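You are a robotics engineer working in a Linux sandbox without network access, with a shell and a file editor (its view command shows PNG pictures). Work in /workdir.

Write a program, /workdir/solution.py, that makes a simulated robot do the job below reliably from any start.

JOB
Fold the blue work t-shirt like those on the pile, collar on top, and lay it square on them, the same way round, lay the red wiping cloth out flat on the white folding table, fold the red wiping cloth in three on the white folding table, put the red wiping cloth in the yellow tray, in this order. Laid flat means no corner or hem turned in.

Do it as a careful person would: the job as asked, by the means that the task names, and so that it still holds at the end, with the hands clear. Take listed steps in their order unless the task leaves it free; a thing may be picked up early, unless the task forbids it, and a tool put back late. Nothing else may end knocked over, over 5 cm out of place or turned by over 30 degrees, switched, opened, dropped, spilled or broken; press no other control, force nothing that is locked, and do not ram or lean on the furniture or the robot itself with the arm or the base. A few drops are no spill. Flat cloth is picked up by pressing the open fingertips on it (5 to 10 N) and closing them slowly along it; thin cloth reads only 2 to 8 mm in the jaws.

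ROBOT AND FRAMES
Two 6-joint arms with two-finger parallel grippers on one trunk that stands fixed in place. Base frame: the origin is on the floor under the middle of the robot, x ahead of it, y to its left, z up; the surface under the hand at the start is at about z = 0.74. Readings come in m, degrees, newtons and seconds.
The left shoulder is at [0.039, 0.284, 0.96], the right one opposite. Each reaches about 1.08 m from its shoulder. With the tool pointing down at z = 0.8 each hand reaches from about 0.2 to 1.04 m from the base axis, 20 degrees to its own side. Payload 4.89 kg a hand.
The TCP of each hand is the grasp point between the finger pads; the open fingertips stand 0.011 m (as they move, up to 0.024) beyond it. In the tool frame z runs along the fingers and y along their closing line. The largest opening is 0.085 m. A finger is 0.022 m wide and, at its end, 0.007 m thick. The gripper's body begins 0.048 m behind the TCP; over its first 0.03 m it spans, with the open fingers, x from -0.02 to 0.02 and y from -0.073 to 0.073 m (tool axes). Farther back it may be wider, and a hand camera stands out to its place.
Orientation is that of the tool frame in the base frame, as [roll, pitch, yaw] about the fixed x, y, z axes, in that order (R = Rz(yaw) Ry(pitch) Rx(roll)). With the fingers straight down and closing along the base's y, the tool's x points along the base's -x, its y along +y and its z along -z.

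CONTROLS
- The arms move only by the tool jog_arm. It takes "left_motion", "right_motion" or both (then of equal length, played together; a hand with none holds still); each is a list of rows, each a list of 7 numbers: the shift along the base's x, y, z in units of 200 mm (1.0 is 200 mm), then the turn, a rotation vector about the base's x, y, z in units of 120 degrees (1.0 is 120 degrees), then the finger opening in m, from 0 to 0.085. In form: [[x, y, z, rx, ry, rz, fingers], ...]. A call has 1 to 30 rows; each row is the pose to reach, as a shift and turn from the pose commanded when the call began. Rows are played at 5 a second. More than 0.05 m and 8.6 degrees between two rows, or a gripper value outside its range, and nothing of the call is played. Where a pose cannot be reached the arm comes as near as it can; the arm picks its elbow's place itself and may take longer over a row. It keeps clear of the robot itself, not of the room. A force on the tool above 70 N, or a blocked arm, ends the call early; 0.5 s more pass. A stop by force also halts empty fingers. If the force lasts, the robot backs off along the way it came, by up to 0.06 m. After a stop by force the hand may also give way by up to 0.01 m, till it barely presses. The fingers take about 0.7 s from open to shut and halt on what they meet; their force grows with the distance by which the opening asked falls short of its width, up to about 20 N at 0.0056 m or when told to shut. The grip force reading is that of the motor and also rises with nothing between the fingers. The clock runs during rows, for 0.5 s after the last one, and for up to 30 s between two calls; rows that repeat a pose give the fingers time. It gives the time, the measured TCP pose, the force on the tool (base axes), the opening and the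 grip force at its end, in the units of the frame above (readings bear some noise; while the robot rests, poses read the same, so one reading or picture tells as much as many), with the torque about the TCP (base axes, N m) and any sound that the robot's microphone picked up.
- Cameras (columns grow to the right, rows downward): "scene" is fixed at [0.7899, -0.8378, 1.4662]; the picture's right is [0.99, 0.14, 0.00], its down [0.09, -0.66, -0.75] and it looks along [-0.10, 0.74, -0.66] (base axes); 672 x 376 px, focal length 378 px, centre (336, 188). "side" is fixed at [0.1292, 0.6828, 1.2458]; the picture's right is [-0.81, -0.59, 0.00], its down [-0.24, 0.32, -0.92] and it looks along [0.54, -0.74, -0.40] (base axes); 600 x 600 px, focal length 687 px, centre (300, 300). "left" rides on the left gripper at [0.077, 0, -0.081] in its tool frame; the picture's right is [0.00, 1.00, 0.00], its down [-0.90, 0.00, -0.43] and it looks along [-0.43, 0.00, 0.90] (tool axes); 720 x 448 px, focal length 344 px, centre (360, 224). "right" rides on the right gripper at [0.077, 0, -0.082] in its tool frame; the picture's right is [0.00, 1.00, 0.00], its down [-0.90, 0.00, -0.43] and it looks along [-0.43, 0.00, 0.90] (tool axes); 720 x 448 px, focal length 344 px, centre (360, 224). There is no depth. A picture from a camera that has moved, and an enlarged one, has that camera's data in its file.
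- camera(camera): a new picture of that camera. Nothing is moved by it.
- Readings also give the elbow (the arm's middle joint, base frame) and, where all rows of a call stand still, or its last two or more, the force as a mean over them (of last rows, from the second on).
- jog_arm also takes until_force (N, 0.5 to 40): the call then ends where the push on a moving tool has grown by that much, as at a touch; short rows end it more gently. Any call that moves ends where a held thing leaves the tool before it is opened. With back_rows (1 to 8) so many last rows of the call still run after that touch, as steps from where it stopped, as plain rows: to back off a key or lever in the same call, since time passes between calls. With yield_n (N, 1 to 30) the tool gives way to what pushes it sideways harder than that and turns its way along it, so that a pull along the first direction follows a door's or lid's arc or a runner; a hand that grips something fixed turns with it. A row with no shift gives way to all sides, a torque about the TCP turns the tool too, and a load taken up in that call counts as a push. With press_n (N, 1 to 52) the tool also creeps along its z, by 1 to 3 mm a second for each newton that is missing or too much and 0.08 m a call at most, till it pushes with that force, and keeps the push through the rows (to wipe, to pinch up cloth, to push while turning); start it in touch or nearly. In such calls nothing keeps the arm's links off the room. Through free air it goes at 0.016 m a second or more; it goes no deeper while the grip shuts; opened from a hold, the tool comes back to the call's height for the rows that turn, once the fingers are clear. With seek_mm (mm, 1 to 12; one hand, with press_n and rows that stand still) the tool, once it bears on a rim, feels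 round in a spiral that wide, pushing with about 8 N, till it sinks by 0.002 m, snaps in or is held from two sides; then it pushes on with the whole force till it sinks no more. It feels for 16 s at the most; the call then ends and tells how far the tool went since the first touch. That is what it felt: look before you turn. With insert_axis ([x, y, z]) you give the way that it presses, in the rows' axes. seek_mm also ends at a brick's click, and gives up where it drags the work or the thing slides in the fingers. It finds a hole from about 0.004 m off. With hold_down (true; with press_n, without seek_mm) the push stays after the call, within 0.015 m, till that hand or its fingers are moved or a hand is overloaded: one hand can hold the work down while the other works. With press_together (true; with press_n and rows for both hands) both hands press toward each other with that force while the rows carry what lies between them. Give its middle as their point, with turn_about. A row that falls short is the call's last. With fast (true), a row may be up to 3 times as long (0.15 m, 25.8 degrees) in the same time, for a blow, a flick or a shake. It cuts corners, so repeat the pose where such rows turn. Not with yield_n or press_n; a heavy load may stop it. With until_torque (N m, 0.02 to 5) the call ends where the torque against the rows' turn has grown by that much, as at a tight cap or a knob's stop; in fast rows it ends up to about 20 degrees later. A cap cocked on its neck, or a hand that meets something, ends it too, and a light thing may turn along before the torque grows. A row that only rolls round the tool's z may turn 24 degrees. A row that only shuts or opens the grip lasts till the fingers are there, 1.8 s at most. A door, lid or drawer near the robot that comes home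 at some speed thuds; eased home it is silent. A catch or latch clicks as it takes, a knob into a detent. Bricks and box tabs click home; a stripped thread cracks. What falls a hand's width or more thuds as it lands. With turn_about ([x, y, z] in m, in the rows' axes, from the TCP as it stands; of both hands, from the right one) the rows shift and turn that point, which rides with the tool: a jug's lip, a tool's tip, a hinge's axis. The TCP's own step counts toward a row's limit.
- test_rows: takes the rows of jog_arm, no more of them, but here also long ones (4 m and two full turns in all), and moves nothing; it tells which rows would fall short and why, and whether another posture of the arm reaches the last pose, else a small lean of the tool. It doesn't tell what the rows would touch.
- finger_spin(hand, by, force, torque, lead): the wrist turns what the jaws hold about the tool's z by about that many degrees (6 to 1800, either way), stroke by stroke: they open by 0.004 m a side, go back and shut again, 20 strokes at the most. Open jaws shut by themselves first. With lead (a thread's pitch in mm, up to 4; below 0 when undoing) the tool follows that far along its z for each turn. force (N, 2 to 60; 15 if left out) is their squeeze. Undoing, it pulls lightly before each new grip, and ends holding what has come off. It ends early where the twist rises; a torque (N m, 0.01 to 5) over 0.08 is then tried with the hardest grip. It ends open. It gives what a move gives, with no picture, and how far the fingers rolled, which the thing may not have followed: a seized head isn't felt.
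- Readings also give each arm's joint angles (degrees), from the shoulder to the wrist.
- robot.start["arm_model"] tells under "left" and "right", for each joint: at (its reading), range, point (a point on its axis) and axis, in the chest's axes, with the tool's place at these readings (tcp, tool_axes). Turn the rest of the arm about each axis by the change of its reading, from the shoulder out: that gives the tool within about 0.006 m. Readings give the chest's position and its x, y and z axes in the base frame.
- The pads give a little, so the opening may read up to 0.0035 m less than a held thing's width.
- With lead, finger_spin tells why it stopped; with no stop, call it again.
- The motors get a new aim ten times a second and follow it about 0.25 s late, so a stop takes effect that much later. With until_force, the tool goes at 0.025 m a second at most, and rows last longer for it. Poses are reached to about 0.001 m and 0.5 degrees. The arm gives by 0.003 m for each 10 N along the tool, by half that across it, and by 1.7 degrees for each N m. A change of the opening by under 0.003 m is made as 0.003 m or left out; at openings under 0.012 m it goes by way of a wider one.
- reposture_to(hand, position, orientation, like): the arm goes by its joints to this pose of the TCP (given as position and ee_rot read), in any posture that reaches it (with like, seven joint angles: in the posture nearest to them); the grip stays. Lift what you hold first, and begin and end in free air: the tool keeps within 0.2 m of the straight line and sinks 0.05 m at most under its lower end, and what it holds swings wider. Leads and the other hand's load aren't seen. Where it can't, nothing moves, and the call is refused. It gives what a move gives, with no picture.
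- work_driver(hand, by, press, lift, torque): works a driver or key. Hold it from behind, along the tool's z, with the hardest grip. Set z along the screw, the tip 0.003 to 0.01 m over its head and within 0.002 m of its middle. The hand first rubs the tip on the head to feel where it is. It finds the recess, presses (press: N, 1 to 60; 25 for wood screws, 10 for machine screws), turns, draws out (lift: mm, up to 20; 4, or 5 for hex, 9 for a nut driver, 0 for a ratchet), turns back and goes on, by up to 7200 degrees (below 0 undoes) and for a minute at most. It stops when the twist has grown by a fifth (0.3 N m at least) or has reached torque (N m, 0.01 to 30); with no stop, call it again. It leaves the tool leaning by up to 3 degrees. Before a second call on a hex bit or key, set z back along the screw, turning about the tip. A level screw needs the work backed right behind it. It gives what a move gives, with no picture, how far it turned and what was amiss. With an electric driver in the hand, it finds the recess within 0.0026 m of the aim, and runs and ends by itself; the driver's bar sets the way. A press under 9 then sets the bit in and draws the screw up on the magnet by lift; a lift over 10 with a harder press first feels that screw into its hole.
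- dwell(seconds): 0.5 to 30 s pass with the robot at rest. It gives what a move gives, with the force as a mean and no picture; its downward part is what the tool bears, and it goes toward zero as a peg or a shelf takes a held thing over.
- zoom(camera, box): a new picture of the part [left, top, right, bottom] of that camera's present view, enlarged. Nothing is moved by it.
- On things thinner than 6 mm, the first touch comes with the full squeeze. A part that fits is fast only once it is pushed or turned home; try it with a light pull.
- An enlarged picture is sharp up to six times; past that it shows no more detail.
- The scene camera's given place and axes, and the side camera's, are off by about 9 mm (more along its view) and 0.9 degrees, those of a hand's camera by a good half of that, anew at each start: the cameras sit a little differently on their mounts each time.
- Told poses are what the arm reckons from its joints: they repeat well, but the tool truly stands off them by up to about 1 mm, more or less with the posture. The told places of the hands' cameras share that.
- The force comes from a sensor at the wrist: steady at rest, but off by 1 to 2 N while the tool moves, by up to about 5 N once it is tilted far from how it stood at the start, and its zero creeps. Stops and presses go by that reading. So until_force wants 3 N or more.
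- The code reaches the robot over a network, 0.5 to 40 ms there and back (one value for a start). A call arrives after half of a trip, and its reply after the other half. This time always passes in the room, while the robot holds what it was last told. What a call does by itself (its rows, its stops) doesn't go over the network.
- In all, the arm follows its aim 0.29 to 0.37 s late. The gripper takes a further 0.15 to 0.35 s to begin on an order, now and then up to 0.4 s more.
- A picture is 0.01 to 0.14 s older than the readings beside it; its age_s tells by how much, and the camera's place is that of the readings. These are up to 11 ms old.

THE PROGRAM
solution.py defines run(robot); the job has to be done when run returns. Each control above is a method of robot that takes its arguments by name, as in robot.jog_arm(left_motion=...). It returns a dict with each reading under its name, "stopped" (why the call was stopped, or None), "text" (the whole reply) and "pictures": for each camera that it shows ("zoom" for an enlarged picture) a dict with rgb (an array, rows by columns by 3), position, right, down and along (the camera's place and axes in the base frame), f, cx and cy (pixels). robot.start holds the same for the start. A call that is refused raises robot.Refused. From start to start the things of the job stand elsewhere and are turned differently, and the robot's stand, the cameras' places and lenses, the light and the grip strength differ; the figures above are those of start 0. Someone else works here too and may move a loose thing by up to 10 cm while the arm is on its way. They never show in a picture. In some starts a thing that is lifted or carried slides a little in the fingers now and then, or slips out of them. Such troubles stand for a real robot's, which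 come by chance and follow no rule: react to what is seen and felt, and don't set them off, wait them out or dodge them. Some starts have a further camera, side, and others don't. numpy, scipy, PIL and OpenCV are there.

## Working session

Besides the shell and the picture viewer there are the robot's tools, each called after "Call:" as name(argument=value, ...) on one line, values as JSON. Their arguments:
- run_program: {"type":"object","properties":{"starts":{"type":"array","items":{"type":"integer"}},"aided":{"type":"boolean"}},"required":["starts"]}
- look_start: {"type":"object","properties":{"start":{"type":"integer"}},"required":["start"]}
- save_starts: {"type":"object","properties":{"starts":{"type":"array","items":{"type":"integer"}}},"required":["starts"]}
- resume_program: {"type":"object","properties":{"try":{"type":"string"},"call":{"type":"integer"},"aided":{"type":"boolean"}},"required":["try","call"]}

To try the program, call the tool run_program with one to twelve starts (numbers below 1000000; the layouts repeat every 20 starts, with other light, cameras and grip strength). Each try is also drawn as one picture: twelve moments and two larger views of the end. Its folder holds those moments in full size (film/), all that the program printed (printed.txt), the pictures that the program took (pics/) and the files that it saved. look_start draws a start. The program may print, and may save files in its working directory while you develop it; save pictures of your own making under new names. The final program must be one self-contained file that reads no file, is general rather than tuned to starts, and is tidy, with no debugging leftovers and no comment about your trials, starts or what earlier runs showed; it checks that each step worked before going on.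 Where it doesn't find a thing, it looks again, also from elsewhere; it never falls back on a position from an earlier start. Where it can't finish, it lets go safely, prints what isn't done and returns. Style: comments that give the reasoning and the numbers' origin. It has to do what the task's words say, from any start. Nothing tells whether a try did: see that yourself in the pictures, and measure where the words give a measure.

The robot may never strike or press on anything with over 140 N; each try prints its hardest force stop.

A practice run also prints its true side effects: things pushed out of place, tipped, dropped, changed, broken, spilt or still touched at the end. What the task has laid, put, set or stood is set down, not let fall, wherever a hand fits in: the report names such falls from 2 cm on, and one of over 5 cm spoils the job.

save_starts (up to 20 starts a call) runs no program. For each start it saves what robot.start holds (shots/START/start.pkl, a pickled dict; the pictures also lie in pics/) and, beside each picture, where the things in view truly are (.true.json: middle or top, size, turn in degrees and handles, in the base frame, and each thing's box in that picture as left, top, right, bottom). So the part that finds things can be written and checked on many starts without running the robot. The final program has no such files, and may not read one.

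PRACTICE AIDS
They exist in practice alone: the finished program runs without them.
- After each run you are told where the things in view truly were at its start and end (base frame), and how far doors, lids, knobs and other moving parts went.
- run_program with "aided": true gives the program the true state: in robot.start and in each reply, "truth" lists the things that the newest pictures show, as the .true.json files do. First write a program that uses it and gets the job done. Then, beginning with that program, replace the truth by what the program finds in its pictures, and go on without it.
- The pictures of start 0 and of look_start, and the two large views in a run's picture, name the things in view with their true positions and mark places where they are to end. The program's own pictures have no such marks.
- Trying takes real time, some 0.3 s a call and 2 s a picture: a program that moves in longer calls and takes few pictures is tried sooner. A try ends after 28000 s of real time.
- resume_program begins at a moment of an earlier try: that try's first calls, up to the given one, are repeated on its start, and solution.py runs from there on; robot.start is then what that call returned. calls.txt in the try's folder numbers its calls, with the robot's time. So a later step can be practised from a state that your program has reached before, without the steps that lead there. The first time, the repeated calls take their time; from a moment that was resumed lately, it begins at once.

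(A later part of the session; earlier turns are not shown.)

View /workdir/dev/m.png

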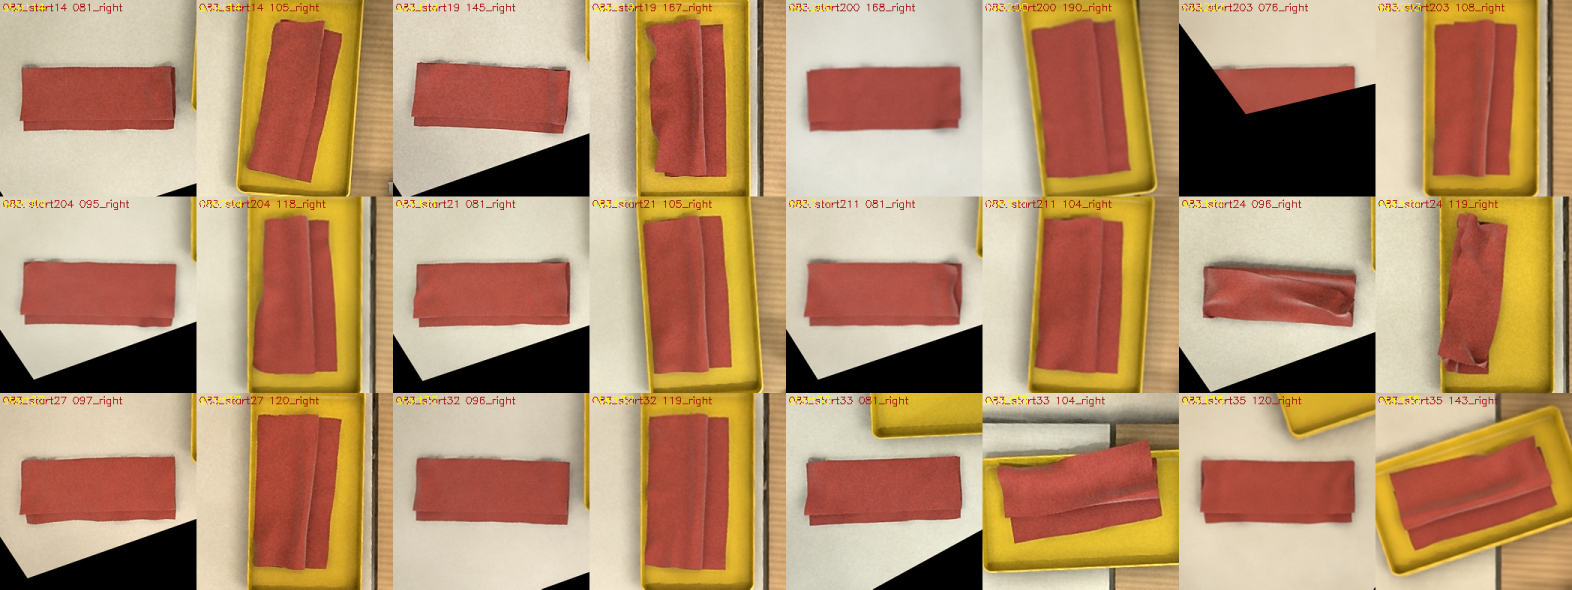

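```bash
cd /workdir/dev; wc -l src/*.py; cat src/a_motion.py
```

```text
  235 src/a_motion.py
  236 src/b_sight.py
  285 src/c_shirt.py
  386 src/d_cloth.py
  156 src/e_tray.py
   31 src/f_run.py
   56 src/z_dev.py
 1385 total
from collections import namedtuple
from contextlib import suppress
from itertools import combinations, cycle, product, takewhile

import cv2
import numpy as np
from scipy import ndimage
from scipy.optimize import least_squares
from scipy.spatial.transform import Rotation

HANDS = ("left", "right")
SIDES = {"left": 1, "right": -1}
TABLE = 0.74        # height of the table top, from the robot's description
OPEN = 0.085        # the largest finger opening
FINGER = 0.007      # a finger's thickness at its end
SHOULDERS = {"left": np.array([0.06, 0.42]), "right": np.array([0.06, -0.42])}   # the arms' upright axes
UP = np.array([0.0, 0.0, 1.0])

STEPS = FOLD_SHIRT, LAY_FLAT, FOLD_CLOTH, INTO_TRAY = (
    "fold the t-shirt and lay it square on the pile", "lay the wiping cloth out flat",
    "fold the wiping cloth in three", "put the wiping cloth in the tray")


class Unfinished(Exception):
    """A step of the job can't be done."""


class Interrupted(Exception):
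    """A move ended early: by force, out of reach, or because the cloth left the fingers."""


# ---------------------------------------------------------------------------- geometry

def heading(degrees):
    return np.array([np.cos(np.radians(degrees)), np.sin(np.radians(degrees))])


def bearing(vector):
    return np.degrees(np.arctan2(vector[1], vector[0]))


def wrapped(degrees):
    return (degrees + 180) % 360 - 180


def at(xy, height):
    """The point that lies `height` above the table at xy."""
    return np.array([xy[0], xy[1], TABLE + height])


class Frame:
    """Level axes laid on a thing: u runs along `yaw`, v to the left of it."""

    def __init__(self, origin, yaw):
        self.origin, self.yaw = np.array(origin[:2], float), yaw
        self.u, self.v = heading(yaw), heading(yaw + 90)

    def place(self, u, v):
        return self.origin + u * self.u + v * self.v

    def local(self, points):
        return (points - self.origin) @ self.u, (points - self.origin) @ self.v


def tool(yaw=0.0, lean=0.0, roll=0.0):
    """Fingers down, closing across the heading `yaw`, the hand camera behind them.

    `lean` swings the fingertips along that heading, `roll` to its left.
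    """
    return Rotation.from_euler("ZXY", [yaw, roll, 180 - lean], degrees=True)


def wrist_yaw(hand, turn):
    """The tool's heading, counted from the middle of what the last joint allows over the table."""
    _, _, sine, cosine = (turn * tool().inv()).as_quat()
    return wrapped(2 * bearing((cosine, sine)) + 25 * SIDES[hand])


def swing_between(hand, start, goal):
    """The rotation vector from one turn to another: the long way round where the last joint would run out."""
    swing = (goal * start.inv()).as_rotvec(degrees=True)
    if abs(wrist_yaw(hand, goal) - wrist_yaw(hand, start)) > 180:
        swing *= 1 - 360 / np.linalg.norm(swing)
    return swing


# ---------------------------------------------------------------------------- moving

TIP = 0.0245        # the shut fingertips stand this far beyond the TCP
ROW_STEP = 0.045    # with the TCP's swing about the tips, under the 0.05 m that a row may take
ROW_TURN = 8.3      # under the 8.6 degrees that a row may take

# A hand's pose by the place of its shut fingertips. None keeps what the hand has.
Pose = namedtuple("Pose", "tip turn gap", defaults=(None, None, None))
SETTLE = [Pose()] * 5   # a press that starts 5 mm over the table takes a second to build up


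def touching(point, turn, gap):
    """The pose in which the lowest edge of fingers opened by `gap` is at `point`."""
    # The fingers swing on links: wide open they end 0.011 m beyond the TCP.
    shorter = TIP - np.interp(gap, [0, 0.02, 0.05, 0.07, OPEN], [TIP, 0.0238, 0.0205, 0.016, 0.011])
    across, _, along = turn.as_matrix().T
    # A leaning finger, 0.022 m wide, meets the table with a corner.
    return Pose(point + shorter * along + 0.011 * abs(across[2]) * UP, turn, gap)


def from_above(grip):
    """The way down to just over a grip."""
    return [grip._replace(tip=grip.tip - 0.15 * grip.turn.apply(UP)), grip._replace(tip=grip.tip + 0.03 * UP)]


class Arms:
    """Both arms, moved through lists of poses in the base frame."""

    def __init__(self, robot):
        self.robot = robot
        self.reading = robot.start
        self.asked = {hand: 0.0 if robot.start[hand + "_gripper_force"] > 10 else min(self.gap(hand), OPEN)
                      for hand in HANDS}

    def turn(self, hand):
        return Rotation.from_euler("xyz", self.reading[hand + "_ee_rot"], degrees=True)

    def tip(self, hand):
        return self.reading[hand + "_position"] + TIP * self.turn(hand).apply(UP)

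    def gap(self, hand):
        return self.reading[hand + "_finger_gap"]

    def pose(self, hand):
        return Pose(self.tip(hand), self.turn(hand), self.asked[hand])

    def _rows(self, ways, step):
        """Cuts the hands' ways into rows; the hands pass their n-th poses together."""
        now = {hand: self.pose(hand) for hand in ways}
        rows = {hand: [now[hand]] for hand in ways}
        for poses in zip(*ways.values()):
            goal = {hand: Pose(*(old if new is None else new for old, new in zip(now[hand], pose)))
                    for hand, pose in zip(ways, poses)}
            swing = {hand: swing_between(hand, now[hand].turn, goal[hand].turn) for hand in ways}
            count = max(max(np.linalg.norm(goal[hand].tip - now[hand].tip) / step,
                            np.linalg.norm(swing[hand]) / ROW_TURN, 1) for hand in ways)
            for hand in ways:
                a, b = now[hand], goal[hand]
                rows[hand] += [Pose(a.tip + k * (b.tip - a.tip),
                                    Rotation.from_rotvec(k * swing[hand], degrees=True) * a.turn,
                                    a.gap + k * (b.gap - a.gap))
                               for k in np.linspace(0, 1, int(np.ceil(count)) + 1)[1:]]
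            now = goal
        return rows

    @staticmethod
    def _encode(start, pose):
        shift = pose.tip - start.tip - TIP * (pose.turn.apply(UP) - start.turn.apply(UP))
        swing = (pose.turn * start.turn.inv()).as_rotvec(degrees=True)
        return [*map(float, shift / 0.2), *map(float, swing / 120), float(np.clip(pose.gap, 0, OPEN))]

    def move(self, step=ROW_STEP, feel=None, **ways):
        """Moves the named hands, each to a pose or through a list of poses.

        `feel` holds jog_arm's force options; such a move may end anywhere on its way.
        Any other move that doesn't arrive raises Interrupted.
        """
        ways = {hand: way if isinstance(way, list) else [way] for hand, way in ways.items()}
        longest = max(map(len, ways.values()))
        rows = self._rows({hand: way + [Pose()] * (longest - len(way)) for hand, way in ways.items()}, step)
        while len(next(iter(rows.values()))) > 1:
            # A call takes 30 rows, and its turns are told from its start, so they stay under half a circle.
            count = min(len(list(takewhile(lambda pose: (pose.turn * poses[0].turn.inv()).magnitude() < 2.9, poses[:31])))
                        for poses in rows.values())
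            part = {hand: poses[:count] for hand, poses in rows.items()}
            rows = {hand: poses[count - 1:] for hand, poses in rows.items()}
            motions = {hand + "_motion": [self._encode(poses[0], pose) for pose in poses[1:]]
                       for hand, poses in part.items()}
            self.reading = self.robot.jog_arm(**motions, **(feel or {}))
            self.asked.update({hand: poses[-1].gap for hand, poses in part.items()})
            trace(self, part, feel)  # DEV
            stopped = self.reading["stopped"]
            if stopped and "left the tool" in stopped and all(self.asked[hand] > 0 for hand in part):
                # Cloth that only lay against open fingers has come away from them: go on from here.
                passed = np.argmin(np.sum([[np.linalg.norm(self.tip(hand) - pose.tip) for pose in poses[1:]]
                                           for hand, poses in part.items()], axis=0))
                return self.move(step, feel, **{hand: part[hand][1 + passed:] + rows[hand][1:] for hand in part})
            if stopped and feel and "left the tool" not in stopped:
                return
            if stopped:
                raise Interrupted(stopped)
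            if not feel and any(np.linalg.norm(self.tip(hand) - poses[-1].tip) > 0.02 for hand, poses in part.items()):
                raise Interrupted("a pose was out of reach")

    def follow(self, *stations, **options):
        """Moves both hands through stations, each of which gives a pose for either hand."""
        self.move(**{hand: [poses[hand] for poses in stations] for hand in HANDS}, **options)

    def holds(self, hand):
        """Empty fingers read under 1 mm; pinched cloth reads 2 to 8 mm."""
        return self.asked[hand] == 0 and self.gap(hand) > 0.0012

    def pinch(self, closing=None, **poses):
        """From `poses` just over flat cloth: presses the open fingertips on it and shuts them along it.

        `closing` may give each hand's own list of poses for that. A hand that stays empty tries once
        more; then Interrupted is raised.
        """
        closing = closing or {hand: [Pose(gap=pose.gap / 2), Pose(gap=0.0)] for hand, pose in poses.items()}
        for again in (False, True):
            if again:
                note('trouble empty, again', list(poses))  # DEV
                self.move(**{hand: [Pose(self.tip(hand) + 0.015 * UP)] + [Pose(gap=pose.gap)] * 3
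                             for hand, pose in poses.items()})
            self.move(step=0.025, **poses)
            self.move(feel=dict(press_n=7, insert_axis=[0, 0, -1]),   # the middle of 5 to 10 N
                      **{hand: SETTLE + closing[hand] for hand in poses})
            poses = {hand: pose for hand, pose in poses.items() if not self.holds(hand)}
            if not poses:
                return
        raise Interrupted("a pinch stayed empty")

    def pinch_from_above(self, closing=None, **poses):
        """Comes down along the fingers and pinches."""
        self.move(**{hand: from_above(pose) for hand, pose in poses.items()})
        self.pinch(closing, **poses)

    def let_go(self):
        """Sets down what the hands hold, wherever they are, and raises them clear."""
        def try_move(force, ways):
            # A slip may be told of once more in the next call, which it ends.
            for _ in range(3 if ways else 0):
                with suppress(Interrupted):
                    return self.move(feel=dict(until_force=force), **ways)

        try_move(6, {hand: Pose(at(self.tip(hand), 0.015)) for hand in HANDS if self.holds(hand)})
        try_move(40, {hand: [Pose(gap=max(self.asked[hand], 0.04))] * 4 for hand in HANDS})
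        try_move(40, {hand: Pose(self.tip(hand) + np.r_[0.04 * heading(bearing(SHOULDERS[hand] - self.tip(hand)[:2])),
                                                       max(0, TABLE + 0.12 - self.tip(hand)[2])]) for hand in HANDS})
```

```bash
cd /workdir/dev; cat src/e_tray.py; diff src/e_tray.py src_bak5/e_tray.py
```

```text
def fold_in_three(arms, box):
    """Folds the flat cloth like a Z: its far third is carried over the middle one onto the near one."""
    frame, half = box.frame, box.width / 2 - 0.042
    third = (box.length + 2 * FRINGE) / 3
    arms.pinch_from_above(**abreast(frame, box.length / 2 - (box.length + box.width) / 6 - 0.001, half, 0.005, 0.05))
    # The pinched line swings round the lower crease. It is 0.024 m short of a third away from it,
    # since that much of the middle layer is inside the fingers; leaning, they lay this ridge down too.
    crease, radius = -third / 2 + 0.008, third - 0.024
    arc = ((0.7, 0.5 * radius, 0), (0, 0.85 * radius, -12), (-0.7, 0.6 * radius, -23), (-1, 0.018, -35))
    arms.follow(*[abreast(frame, crease + ahead * radius, half + 0.001, up, tilt=tilt) for ahead, up, tilt in arc],
                step=0.02)
    out = {hand: arms.tip(hand) - 0.04 * arms.turn(hand).apply(UP) for hand in HANDS}
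    arms.move(**{hand: [Pose(gap=0.035)] * 3 + [Pose(out[hand]), Pose(out[hand] + 0.08 * UP)] for hand in HANDS})


def is_third(strip, flat, least_fill):
    """Whether the strip is rectangular, as long as the flat cloth was wide and about a third as deep."""
    depth, width = sorted(strip.box[1:])
    return fill(strip) > least_fill and abs(width - flat.width) < 0.025 and 0.29 < depth / flat.length < 0.45


def look_at_tray(eyes, near):
    """The tray's rim as a rectangle whose length points ahead or to the left."""
    box = fit_box(eyes.find("yellow", near, TRAY_RIM, "the tray")[0], 45, 90)
    if box.length < box.width:
        box = Box(Frame(box.frame.origin, box.frame.yaw + 90), box.width, box.length)
    box = box._replace(frame=Frame(box.frame.origin, (box.frame.yaw + 45) % 180 - 45))
    note('tray', box.frame.origin, box.frame.yaw, box.length, box.width, say=True)  # DEV
    return box


def slide_tray(arms, eyes, tray, goal):
    """Takes the tray by the middle of a long wall and slides it to `goal`. Returns it as it is seen then."""
    for _ in range(4):
        shift = goal - tray.frame.origin
        if np.linalg.norm(shift) < 0.02:
            return tray
        # The narrow opening keeps the inner finger off a cloth in the tray.
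        grip = touching(at(tray.frame.place(0, tray.width / 2 - 0.002), TRAY_RIM / 2), tool(tray.frame.yaw), 0.026)
        arms.move(right=from_above(grip))
        arms.move(feel=dict(until_force=5), right=grip)
        if arms.tip("right")[2] < grip.tip[2] + 0.004:
            arms.move(right=[Pose(gap=0), Pose()])
        if arms.holds("right"):
            with suppress(Interrupted):
                arms.move(step=0.025, right=[Pose(arms.tip("right") + np.r_[shift, 0]), Pose()])
        arms.move(right=[Pose(gap=0.026), Pose(), Pose(arms.tip("right") + 0.1 * UP)])
        tray = look_at_tray(eyes, tray.frame.origin + arms.tip("right")[:2] - grip.tip[:2])
    raise Unfinished("the tray can't be slid")


def dock_for(tray, strip):
    """Where both hands reach into the tray: to the strip's right if the tray points ahead, else beyond the strip."""
    clear = 0.03 + sum(abs(box.frame.u) * box.length / 2 + abs(box.frame.v) * box.width / 2 for box in (tray, strip))
    if tray.frame.yaw < 45:
        return np.array([min(tray.frame.origin[0], 0.68), strip.frame.origin[1] - clear[1]])
    return np.array([strip.frame.origin[0] + clear[0], -0.1])


def pinch_strip(arms, frame, edge, half, gap):
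    """Pinches all three layers of the strip at u = edge, with the outer fingers on the table beyond it.

    Those fingers push the lower crease up with the top layer. So that they don't ride over it, the
    hands shut in five stages and tilt ever more: the inner fingers stand 2.5 mm higher, on the layers.
    """
    closing = {hand: [] for hand in HANDS}
    for left_open in np.linspace(gap, 0, 6)[1:]:
        for hand, pose in abreast(frame, edge, half, 0, tilt=np.degrees(0.0025 / (left_open + 2 * FINGER))).items():
            closing[hand] += [Pose(turn=pose.turn), Pose(gap=left_open)]
    arms.pinch_from_above(closing, **abreast(frame, edge, half, 0.008, gap, tilt=2))
    note('gaps', arms.gap('left'), arms.gap('right'), say=True)  # DEV


def lay_in_tray(arms, strip, tray):
    """Lifts the strip by its far edge, lets it hang and draws it out along the tray's floor."""
    frame, half, gap = strip.frame, strip.width / 2 - INSET, 0.065
    depth = strip.length + 2 * FRINGE
    edge = depth / 2 + 0.006 - gap / 2   # the outer fingers come down 6 mm off the strip
    pinch_strip(arms, frame, edge, half, gap)
    turned = tray.frame.yaw < 45
    goal = Frame(tray.frame.origin, tray.frame.yaw + (90 if turned else -90))
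    goal = Frame(goal.place(-0.016, 0), goal.yaw)   # the ridge in the fingers unfolds by that much

    def station(place, u, up, gap=None):
        # One behind the other, the hands lean apart to let the arms pass.
        return abreast(place, u, half + 0.001, up, gap, lean=8 * turned)

    way = [Frame(frame.origin + share * (goal.origin - frame.origin), frame.yaw + share * (goal.yaw - frame.yaw))
           for share in (0.25, 0.5, 0.75, 1)]
    start, hanging = -depth / 2 + 0.015, depth + 0.006 - gap + TRAY_FLOOR
    arms.follow(station(frame, edge - 0.02, 0.04), station(frame, -0.03, depth + 0.04),
                *[station(place, start, depth + TRAY_RIM + 0.02) for place in way], step=0.03)
    note('gaps', arms.gap('left'), arms.gap('right'), say=True)  # DEV
    arms.follow(station(goal, start, hanging + 0.02), station(goal, start + 0.025, hanging - 0.005),
                station(goal, edge - 0.01, 0.03 + TRAY_FLOOR), station(goal, edge, 0.012 + TRAY_FLOOR), step=0.02)
    # Barely open and just over the three layers, the fingers wipe the pinched ridge outward again.
    arms.follow(*[station(goal, edge + ahead, up + TRAY_FLOOR, gap) for ahead, up, gap in (
        (0, 0.012, 0.02), (0, 0.011, 0.02), (0.002, 0.01, 0.02), (0.025, 0.009, 0.02), (0.045, 0.009, 0.02))], step=0.01)
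    arms.follow(*[{hand: Pose(arms.tip(hand) + up * UP) for hand in HANDS} for up in (0.02, 0.1)])


def is_inside(cloth, tray):
    u, v = tray.frame.local(MAP[cloth.mask])
    return abs(u).max() < tray.length / 2 and abs(v).max() < tray.width / 2


def put_in_tray(arms, eyes, strip, tray, spot):
    """Only both hands keep the fold, and the left one can't reach the tray: so it is slid near, then back."""
    tray = look_at_tray(eyes, tray.frame.origin)
    home = tray.frame.origin
    tray = slide_tray(arms, eyes, tray, dock_for(tray, strip))
    try:
        lay_in_tray(arms, look_at_cloth(eyes, strip.frame.origin).box, tray)
    except Interrupted as trouble:
        note('trouble', trouble, say=True)  # DEV
        arms.let_go()
    arms.move(left=rest("left", spot))
    return slide_tray(arms, eyes, look_at_tray(eyes, tray.frame.origin), home)


def tidy_cloth(arms, eyes, cloth_near, tray_near, spot, done):
    """Lays the cloth flat, folds it and puts it in the tray; starts over where the fold doesn't come out or last."""
    tray = look_at_tray(eyes, tray_near)
    cloth = look_at_cloth(eyes, cloth_near)
    for tries_left in (2, 1, 0):
        if tries_left < 2 - P.get('redo', 9): return  # DEV
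        done -= {FOLD_CLOTH, INTO_TRAY}
        cloth = flatten_cloth(arms, eyes, cloth, spot)
        if is_flat(cloth, strict=False):
            done.add(LAY_FLAT)
        elif openness(cloth) < 0.9:
            raise Unfinished("the wiping cloth doesn't come open")
        try:
            # From 0.06 m left of the middle on, the left hand also reaches a tray that stands beside the cloth.
            cloth = square_up(arms, eyes, cloth, np.array([spot[0], max(spot[1], 0.06)]))
            if tries_left and openness(cloth) < 0.94:
                continue
            fold_in_three(arms, cloth.box)
        except Interrupted as trouble:
            note('trouble', trouble, say=True)  # DEV
            arms.let_go()
        arms.move(left=rest("left", spot))
        flat = cloth.box
        cloth = look_at_cloth(eyes, flat.frame.place(-flat.length / 3, 0))
        if not is_third(cloth, flat, 0.88):
            continue
        done.add(FOLD_CLOTH)
        tray = put_in_tray(arms, eyes, cloth.box, tray, spot)
        cloth = look_at_cloth(eyes, tray.frame.origin)
        if is_inside(cloth, tray):
            done.add(INTO_TRAY)
            if is_third(cloth, flat, 0.82):
                return
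        done.discard(FOLD_CLOTH)
68c68
<     closing = {hand: [] for hand in HANDS}
---
>     closing = {hand: [Pose()] for hand in HANDS}
98,100c98,100
<     # Barely open and just over the three layers, the fingers wipe the pinched ridge outward again.
<     arms.follow(*[station(goal, edge + ahead, up + TRAY_FLOOR, gap) for ahead, up, gap in (
<         (0, 0.012, 0.02), (0, 0.011, 0.02), (0.002, 0.01, 0.02), (0.025, 0.009, 0.02), (0.045, 0.009, 0.02))], step=0.01)
---
>     # The fingers ease outward as they open, just above the floor, so that the ridge spreads again.
>     arms.follow(*[station(goal, edge + 0.015 * share, 0.012 + TRAY_FLOOR, gap * share)
>                   for share in np.linspace(0.25, 1, 6)])
```

```bash
cd /workdir/dev; cat src/b_sight.py src/f_run.py src/z_dev.py; cat build.py
```

```text
# ---------------------------------------------------------------------------- seeing

# Pictures are projected on a map of level cells that covers all that the arms can reach.
CELL = 0.002
MAP_X, MAP_Y = np.meshgrid(np.arange(0.1, 1.2, CELL), np.arange(-0.85, 0.95, CELL), indexing="ij")
MAP = np.dstack([MAP_X, MAP_Y])
CAMERA = np.array([0.077, 0.0, -0.081 - TIP])   # a hand camera's place from the fingertips, tool axes

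Box = namedtuple("Box", "frame length width")   # a rectangle about its middle; length runs along u


def disc(radius):
    size = 2 * int(round(radius / CELL)) + 1
    return cv2.getStructuringElement(cv2.MORPH_ELLIPSE, (size, size))


def grown(mask, by):
    return cv2.dilate(mask.astype(np.uint8), disc(by)) > 0


def opened(mask, radius):
    """The mask without its parts that are narrower than twice the radius."""
    return cv2.morphologyEx(mask.astype(np.uint8), cv2.MORPH_OPEN, disc(radius)) > 0


def area(mask):
    return np.count_nonzero(mask) * CELL ** 2


def patches(mask, least):
    """The mask's connected parts of at least the area `least`, the largest first."""
    labels, _ = ndimage.label(mask)
    sizes = np.bincount(labels.ravel())[1:] * CELL ** 2
    return [labels == k + 1 for k in np.argsort(-sizes) if sizes[k] >= least]


def cell_of(points):
    """Row and column on the map of points on the table."""
    cells = np.round((np.asarray(points)[..., :2] - MAP[0, 0]) / CELL).astype(int)
    return np.clip(cells[..., 0], 0, MAP.shape[0] - 1), np.clip(cells[..., 1], 0, MAP.shape[1] - 1)


class View:
    """One picture of a hand camera, sorted into colours."""

    def __init__(self, hand, picture):
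        self.hand, self.picture = hand, picture
        image = cv2.GaussianBlur(picture["rgb"].astype(np.float32), (0, 0), 0.8) + 6   # 6: quiets dark grain
        light = image.mean(axis=2)
        pale = image.max(axis=2) < 1.45 * image.min(axis=2)
        # The white table is the brightest pale thing in view. Colour ratios against it don't depend
        # on exposure, cast or shade; each limit lies about halfway between the thing and the table.
        white = np.median(image[pale & (light >= np.percentile(light[pale], 75))], axis=0)
        red, green, blue = np.log(image / white).transpose(2, 0, 1)
        self.light = light / white.mean()
        self.colour = {"blue": blue - red > 0.22,
                       "red": (red - green > 0.33) & (green - blue < 0.4 * (red - green)),
                       "yellow": (green - blue > 0.65) & (red - green < 0.35)}
        # The hand's own fingers are dark and rise from the picture's lower edge, by a third of it.
        fingers = (self.light < 0.6) & ~np.any(list(self.colour.values()), axis=0)
        fingers[:int(0.6 * len(fingers))] = False
        fingers = cv2.morphologyEx(fingers.astype(np.uint8), cv2.MORPH_OPEN, np.ones((9, 9), np.uint8))
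        self.clear = cv2.dilate(fingers, np.ones((15, 15), np.uint8)) == 0

    def camera(self, error):
        """The camera's true place and axes, given the error (shift, turn) of its mount."""
        axes = np.array([self.picture[name] for name in ("right", "down", "along")])
        return self.picture["position"] + error[:3] @ axes, Rotation.from_rotvec(error[3:]).as_matrix() @ axes

    def pixels(self, points, error):
        place, axes = self.camera(error)
        seen = (points - place) @ axes.T
        centre = np.array([self.picture["cx"], self.picture["cy"]]) - 0.5
        return centre + self.picture["f"] * seen[..., :2] / np.maximum(seen[..., 2:], 1e-3)

    def points(self, pixels, height, error):
        place, axes = self.camera(error)
        centre = np.array([self.picture["cx"], self.picture["cy"]]) - 0.5
        rays = np.c_[(pixels - centre) / self.picture["f"], np.ones(len(pixels))] @ axes
        return place + rays * (TABLE + height - place[2]) / np.minimum(rays[:, 2:], -1e-3)


class Eyes:
    """Takes pictures with the hand cameras and lays them on the map."""

    def __init__(self, arms):
        self.arms = arms
        self.error = {hand: np.zeros(6) for hand in HANDS}

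    @staticmethod
    def viewpoint(xy, height, yaw, lean=-10):
        """The pose with the camera `height` over xy.

        The camera looks 25 degrees ahead of the fingers and the part of its picture that they leave
        free is centred 15 degrees back, so at a lean of -10 that part lies right below it.
        """
        turn = tool(yaw, lean)
        return Pose(at(xy, height) - turn.apply(CAMERA), turn, OPEN)

    @classmethod
    def toward(cls, hand, xy, height):
        """A viewpoint on xy from the hand's own side: above it, or as near to that as the arm easily gets."""
        way = xy - SHOULDERS[hand]
        back = max(0, np.linalg.norm(way) - 0.61)
        return cls.viewpoint(xy - back * heading(bearing(way)), height, bearing(way),
                             np.degrees(np.arctan2(back, height)) - 17)

    def shoot(self, hand):
        reply = self.arms.robot.camera(camera=hand)
        tell(reply)  # DEV
        return View(hand, reply["pictures"][hand])

    def look(self, **poses):
        # The repeated pose lets the arm settle: a picture is older than the readings beside it.
        self.arms.move(**{hand: [pose, pose] for hand, pose in poses.items()})
        return [self.shoot(hand) for hand in poses]

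    def project(self, view, images, height):
        """The images, which belong to the view, as they lie on the map at this height; 0 outside it."""
        cells = np.dstack([MAP, np.full(MAP.shape[:2], TABLE + height)])
        pixels = view.pixels(cells, self.error[view.hand]).astype(np.float32)
        return [cv2.remap(image.astype(np.float32), pixels, None, cv2.INTER_LINEAR) for image in images]

    def chart(self, views, colour, height):
        """Where most of the views that see a cell show this colour, and which cells any of them sees."""
        votes, seen = sum(np.array(self.project(view, [view.colour[colour] & view.clear, view.clear], height))
                          for view in views)
        return (votes > seen / 2) & (seen > 0.5), seen > 0.5

    def find(self, colour, near, height, name):
        """The largest patch of a colour, seen whole by the right hand's camera, and that view.

        It looks at `near` first, then closer at a patch that is cut off, else over the rest of the table.
        """
        elsewhere = [np.array(xy) for xy in ((0.55, -0.3), (0.85, -0.35), (0.8, 0.05), (0.5, 0.1), (0.55, -0.55))]
        for _ in range(8):
            view, = self.look(right=self.toward("right", near, 0.54))
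            mask, seen = self.chart([view], colour, height)
            # Leads, labels and the prints on the shirts are thinner or smaller than this.
            bodies = patches(opened(ndimage.binary_fill_holes(mask), 0.01), 0.008)
            if bodies:
                patch = next(part for part in patches(ndimage.binary_fill_holes(mask), 0) if part[bodies[0]].any())
                middle = MAP[patch].mean(axis=0)
                if seen[grown(patch, 0.006)].all() or np.linalg.norm(middle - near) < 0.03:
                    return patch, view
                near = middle
            elif elsewhere:
                near = elsewhere.pop(0)
        raise Unfinished(name + " can't be seen")

    def calibrate(self, views, flat):
        """Finds the mounts' errors that make the views agree on the blue outlines inside `flat`."""
        fields, outlines = [], []
        for view in views:
            blue = view.colour["blue"]
            field = ndimage.distance_transform_edt(blue) - ndimage.distance_transform_edt(~blue)
            fields.append(ndimage.gaussian_filter(field - 0.5 * np.sign(field), 1))
            inner = ndimage.binary_erosion(view.clear, iterations=6)
            pixels = np.argwhere((field == 1) & inner)[::6, ::-1].astype(float)
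            outlines.append(pixels[flat[cell_of(view.points(pixels, 0.002, np.zeros(6)))]])

        def sample(image, pixels):
            return ndimage.map_coordinates(image, pixels.T[::-1], order=1)

        def carried(i, j, pixels, errors):
            error = dict(zip(HANDS, errors.reshape(2, 6)))
            return views[j].pixels(views[i].points(pixels, 0.002, error[views[i].hand]), error[views[j].hand])

        def misfit(errors, pairs):
            gaps = [sample(fields[j], carried(i, j, pixels, errors)) - sample(fields[i], pixels)
                    for i, j, pixels in pairs]
            # The mounts are said to be off by about 5 mm and 0.5 degrees.
            return np.concatenate(gaps + [errors / np.tile([0.005] * 3 + [0.009] * 3, 2)])

        errors = np.zeros(12)
        for leeway in (20, 5):   # pixels: first what the given mounts allow, then only close matches
            pairs = []
            for i, j in np.argwhere(~np.eye(len(views), dtype=bool)):
                there = carried(i, j, outlines[i], errors)
                inner = ndimage.binary_erosion(views[j].clear, iterations=leeway)
                match = (sample(inner.astype(float), there) > 0.99) & (abs(sample(fields[j], there)) < leeway)
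                pairs.append((i, j, outlines[i][match]))
            errors = least_squares(misfit, errors, args=(pairs,), loss="soft_l1", f_scale=leeway / 8,
                                   x_scale=0.005, max_nfev=20).x
        self.error = dict(zip(HANDS, errors.reshape(2, 6)))


def fit_box(mask, yaw=0.0, spread=20):
    """The smallest rectangle round the mask that is turned by at most `spread` from `yaw`."""
    points = MAP[mask & ~ndimage.binary_erosion(mask)]
    boxes = []
    for angle in yaw + np.arange(-spread, spread + 0.1, 0.25):
        frame = Frame((0, 0), angle)
        (u0, u1), (v0, v1) = (np.percentile(along, [2, 98]) for along in frame.local(points))
        boxes.append(Box(Frame(frame.place((u0 + u1) / 2, (v0 + v1) / 2), angle), u1 - u0 + CELL, v1 - v0 + CELL))
    return min(boxes, key=lambda box: box.length * box.width)


def garments(eyes, views, height):
    """The blue garments on the map with their prints filled in, and the middles of their yellow prints."""
    blue, _ = eyes.chart(views, "blue", height)
    yellow, _ = eyes.chart(views, "yellow", height)
    whole = opened(ndimage.binary_fill_holes(blue), 0.004)
    prints = [MAP[patch].mean(axis=0) for patch in patches(ndimage.binary_fill_holes(yellow & whole), 0.001)]
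    return whole, prints


def mirrored(mask, frame):
    """The mask mirrored about the frame's u axis."""
    u, v = frame.local(MAP)
    return mask[cell_of(frame.origin + u[..., None] * frame.u - v[..., None] * frame.v)]


def find_flat_shirt(eyes, views):
    """The spread shirt's footprint and a frame on its middle line, with u toward the collar.

    The pile may touch the shirt, so the shirt is taken as what is symmetric about its own print.
    """
    whole, prints = garments(eyes, views, 0.002)
    depth = ndimage.distance_transform_edt(whole) * CELL
    # A print on the pile is at most half the pile's width from its edge, the spread shirt's much more.
    prints = [middle for middle in prints if depth[cell_of(middle)] > 0.17]
    if not prints:
        return None
    middle = max(prints, key=lambda point: depth[cell_of(point)])
    points = MAP[whole][::17]

    def symmetry(frame):
        u, v = frame.local(points)
        return whole[cell_of(frame.origin + np.outer(u, frame.u) - np.outer(v, frame.v))].sum()

    frame = max((Frame(middle, yaw) for yaw in np.arange(-45, 45, 0.25)), key=symmetry)
    shirt = patches(opened(whole & grown(mirrored(whole, frame), 0.006), 0.01), 0.2)
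    return (shirt[0], frame) if shirt else None


# ---------------------------------------------------------------------------- the job

def first_guess(eyes, views, colour, otherwise):
    found = patches(opened(eyes.chart(views, colour, 0.02)[0], 0.01), 0.008)
    return MAP[found[0]].mean(axis=0) if found else otherwise


def run(robot):
    arms = Arms(robot)
    eyes = Eyes(arms)
    done = set()
    try:
        shirt, pile, views = find_shirt_and_pile(eyes)
        note('errors', repr({h: list(map(float, e.round(5))) for h, e in eyes.error.items()}))  # DEV
        if fold_shirt(arms, eyes, shirt, pile):
            done.add(FOLD_SHIRT)
        # Where the shirt's body lay, the table is free now; both hands work best straight ahead.
        x, y = shirt.frame.origin
        spot = np.array([max(0.55, x - 0.232), np.clip(0, y - 0.15, y + 0.05)])
        tidy_cloth(arms, eyes, first_guess(eyes, views, "red", spot), first_guess(eyes, views, "yellow", spot), spot, done)
    except (Unfinished, Interrupted, robot.Refused) as trouble:
        print("Stopped:", trouble)
        import traceback; print(' | '.join('%s:%d' % (x.name, x.lineno) for x in traceback.extract_tb(trouble.__traceback__)[1:]))  # DEV
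        note('errors', repr({h: list(map(float, e.round(5))) for h, e in eyes.error.items()}))  # DEV
        with suppress(Interrupted, robot.Refused):
            arms.let_go()
    for step in STEPS:
        if step not in done:
            print("Not done:", step)


import time as _time
_T = [_time.time()]
def note(*a, say=False):
    s = ' '.join(np.array2string(np.asarray(x), precision=3, suppress_small=True) if isinstance(x, (np.ndarray, float)) else str(x) for x in a)
    with open('log.txt', 'a') as f:
        print(s, file=f)
    if say and not P.get("quiet"):
        print(s)
def trace(arms, part, feel):
    r = arms.reading; t = _time.time()
    extra = r['text'].split('chest axes')[1].split('\n', 1)[1:]
    note('%5.1f real %3.0f rows %2d' % (r['clock'], t - _T[0], len(next(iter(part.values()))) - 1),
         *['%s %s err %.3f F %s gap %.4f' % (h[0], arms.tip(h).round(3), np.linalg.norm(arms.tip(h) - p[-1].tip), r[h + '_wrist_force'], r[h + '_finger_gap']) for h, p in part.items()],
         feel or '', r['stopped'] or '', extra or '')
    _T[0] = t
P = dict(quiet=True, inset=0.03)
_last = {}
def tell(reply):
    for t in reply.get('truth') or []:
        if t['name'] in ('blue work t-shirt', 'red wiping cloth') or 'folded' in t['name'] or t['name'] == 'yellow tray':
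            k = t['name'] + (str(t['centre'][2] > 0.76) if 'folded' in t['name'] else '')
            s = ' '.join('%s %s' % (n, t[n]) for n in ('centre', 'yaw', 'own_corners', 'corners', 'neck', 'top_z', 'lies_open') if n in t)
            if _last.get(k) != s:
                _last[k] = s; note('   TRUTH', t['name'][:9], s)
def variant():
    import os
    for k in range(100):
        try: os.mkdir('/workdir/dev/var/%d' % k); return k
        except FileExistsError: pass
def load_errors(eyes, run=None):
    import glob, os
    start = os.getcwd().split('_')[-1]
    for d in sorted(glob.glob("/workdir/runs/*_%s" % start), reverse=True):
        try:
            e = eval([l for l in open(d + '/log.txt') if l.startswith('errors')][-1][7:])
            if any(e['left']): eyes.error = {h: np.array(x) for h, x in e.items()}; return
        except Exception: pass
    print('no calibration')
def shove(arms):
    t = [t for t in arms.robot.start['truth'] if t['name'] == 'blue work t-shirt'][0]['centre']
    tx, ty = t[0] - 0.013, t[1] + 0.002
    g = touching(at((tx, ty), 0.006), tool(-45), 0.06)
    arms.move(left=from_above(g), right=RIGHT_REST); arms.pinch(left=g)
    x = min(tx + 0.2, 0.82)
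    arms.move(left=[Pose(at((tx, ty + 0.1), 0.42), tool(0, 30)), Pose(at((x, ty + 0.4), 0.42), tool(0, 40)), Pose(at((x, ty + 0.4), 0.1), tool(0, 10)), Pose(gap=OPEN), Pose(), Pose(), Pose(at((0.55, ty + 0.3), 0.25), tool())])
    return tx, ty
def guarded(f):
    def run(robot):
        arms = Arms(robot); eyes = Eyes(arms)
        try: f(arms, eyes)
        except Exception as e:
            import traceback; print(' | '.join('%s:%d' % (x.name, x.lineno) for x in traceback.extract_tb(e.__traceback__)[1:]), repr(e))
        note('errors', repr({h: list(map(float, e.round(5))) for h, e in eyes.error.items()}))
    return run
import glob,sys,re
src=''.join(open(f).read() for f in sorted(glob.glob('/workdir/dev/src/[a-y]_*.py')))
if len(sys.argv)>1 and sys.argv[1]=='final':
    src=''.join(l for l in src.splitlines(True) if not l.rstrip().endswith('# DEV'))
    open('/workdir/solution.py','w').write(src)
else:
    src+=open('/workdir/dev/src/z_dev.py').read()
    open('/workdir/dev/sol.py','w').write(src)
    if len(sys.argv)>1:
        open('/workdir/solution.py','w').write(src+(open(sys.argv[1]).read() if sys.argv[1]!='dev' else ''))
```

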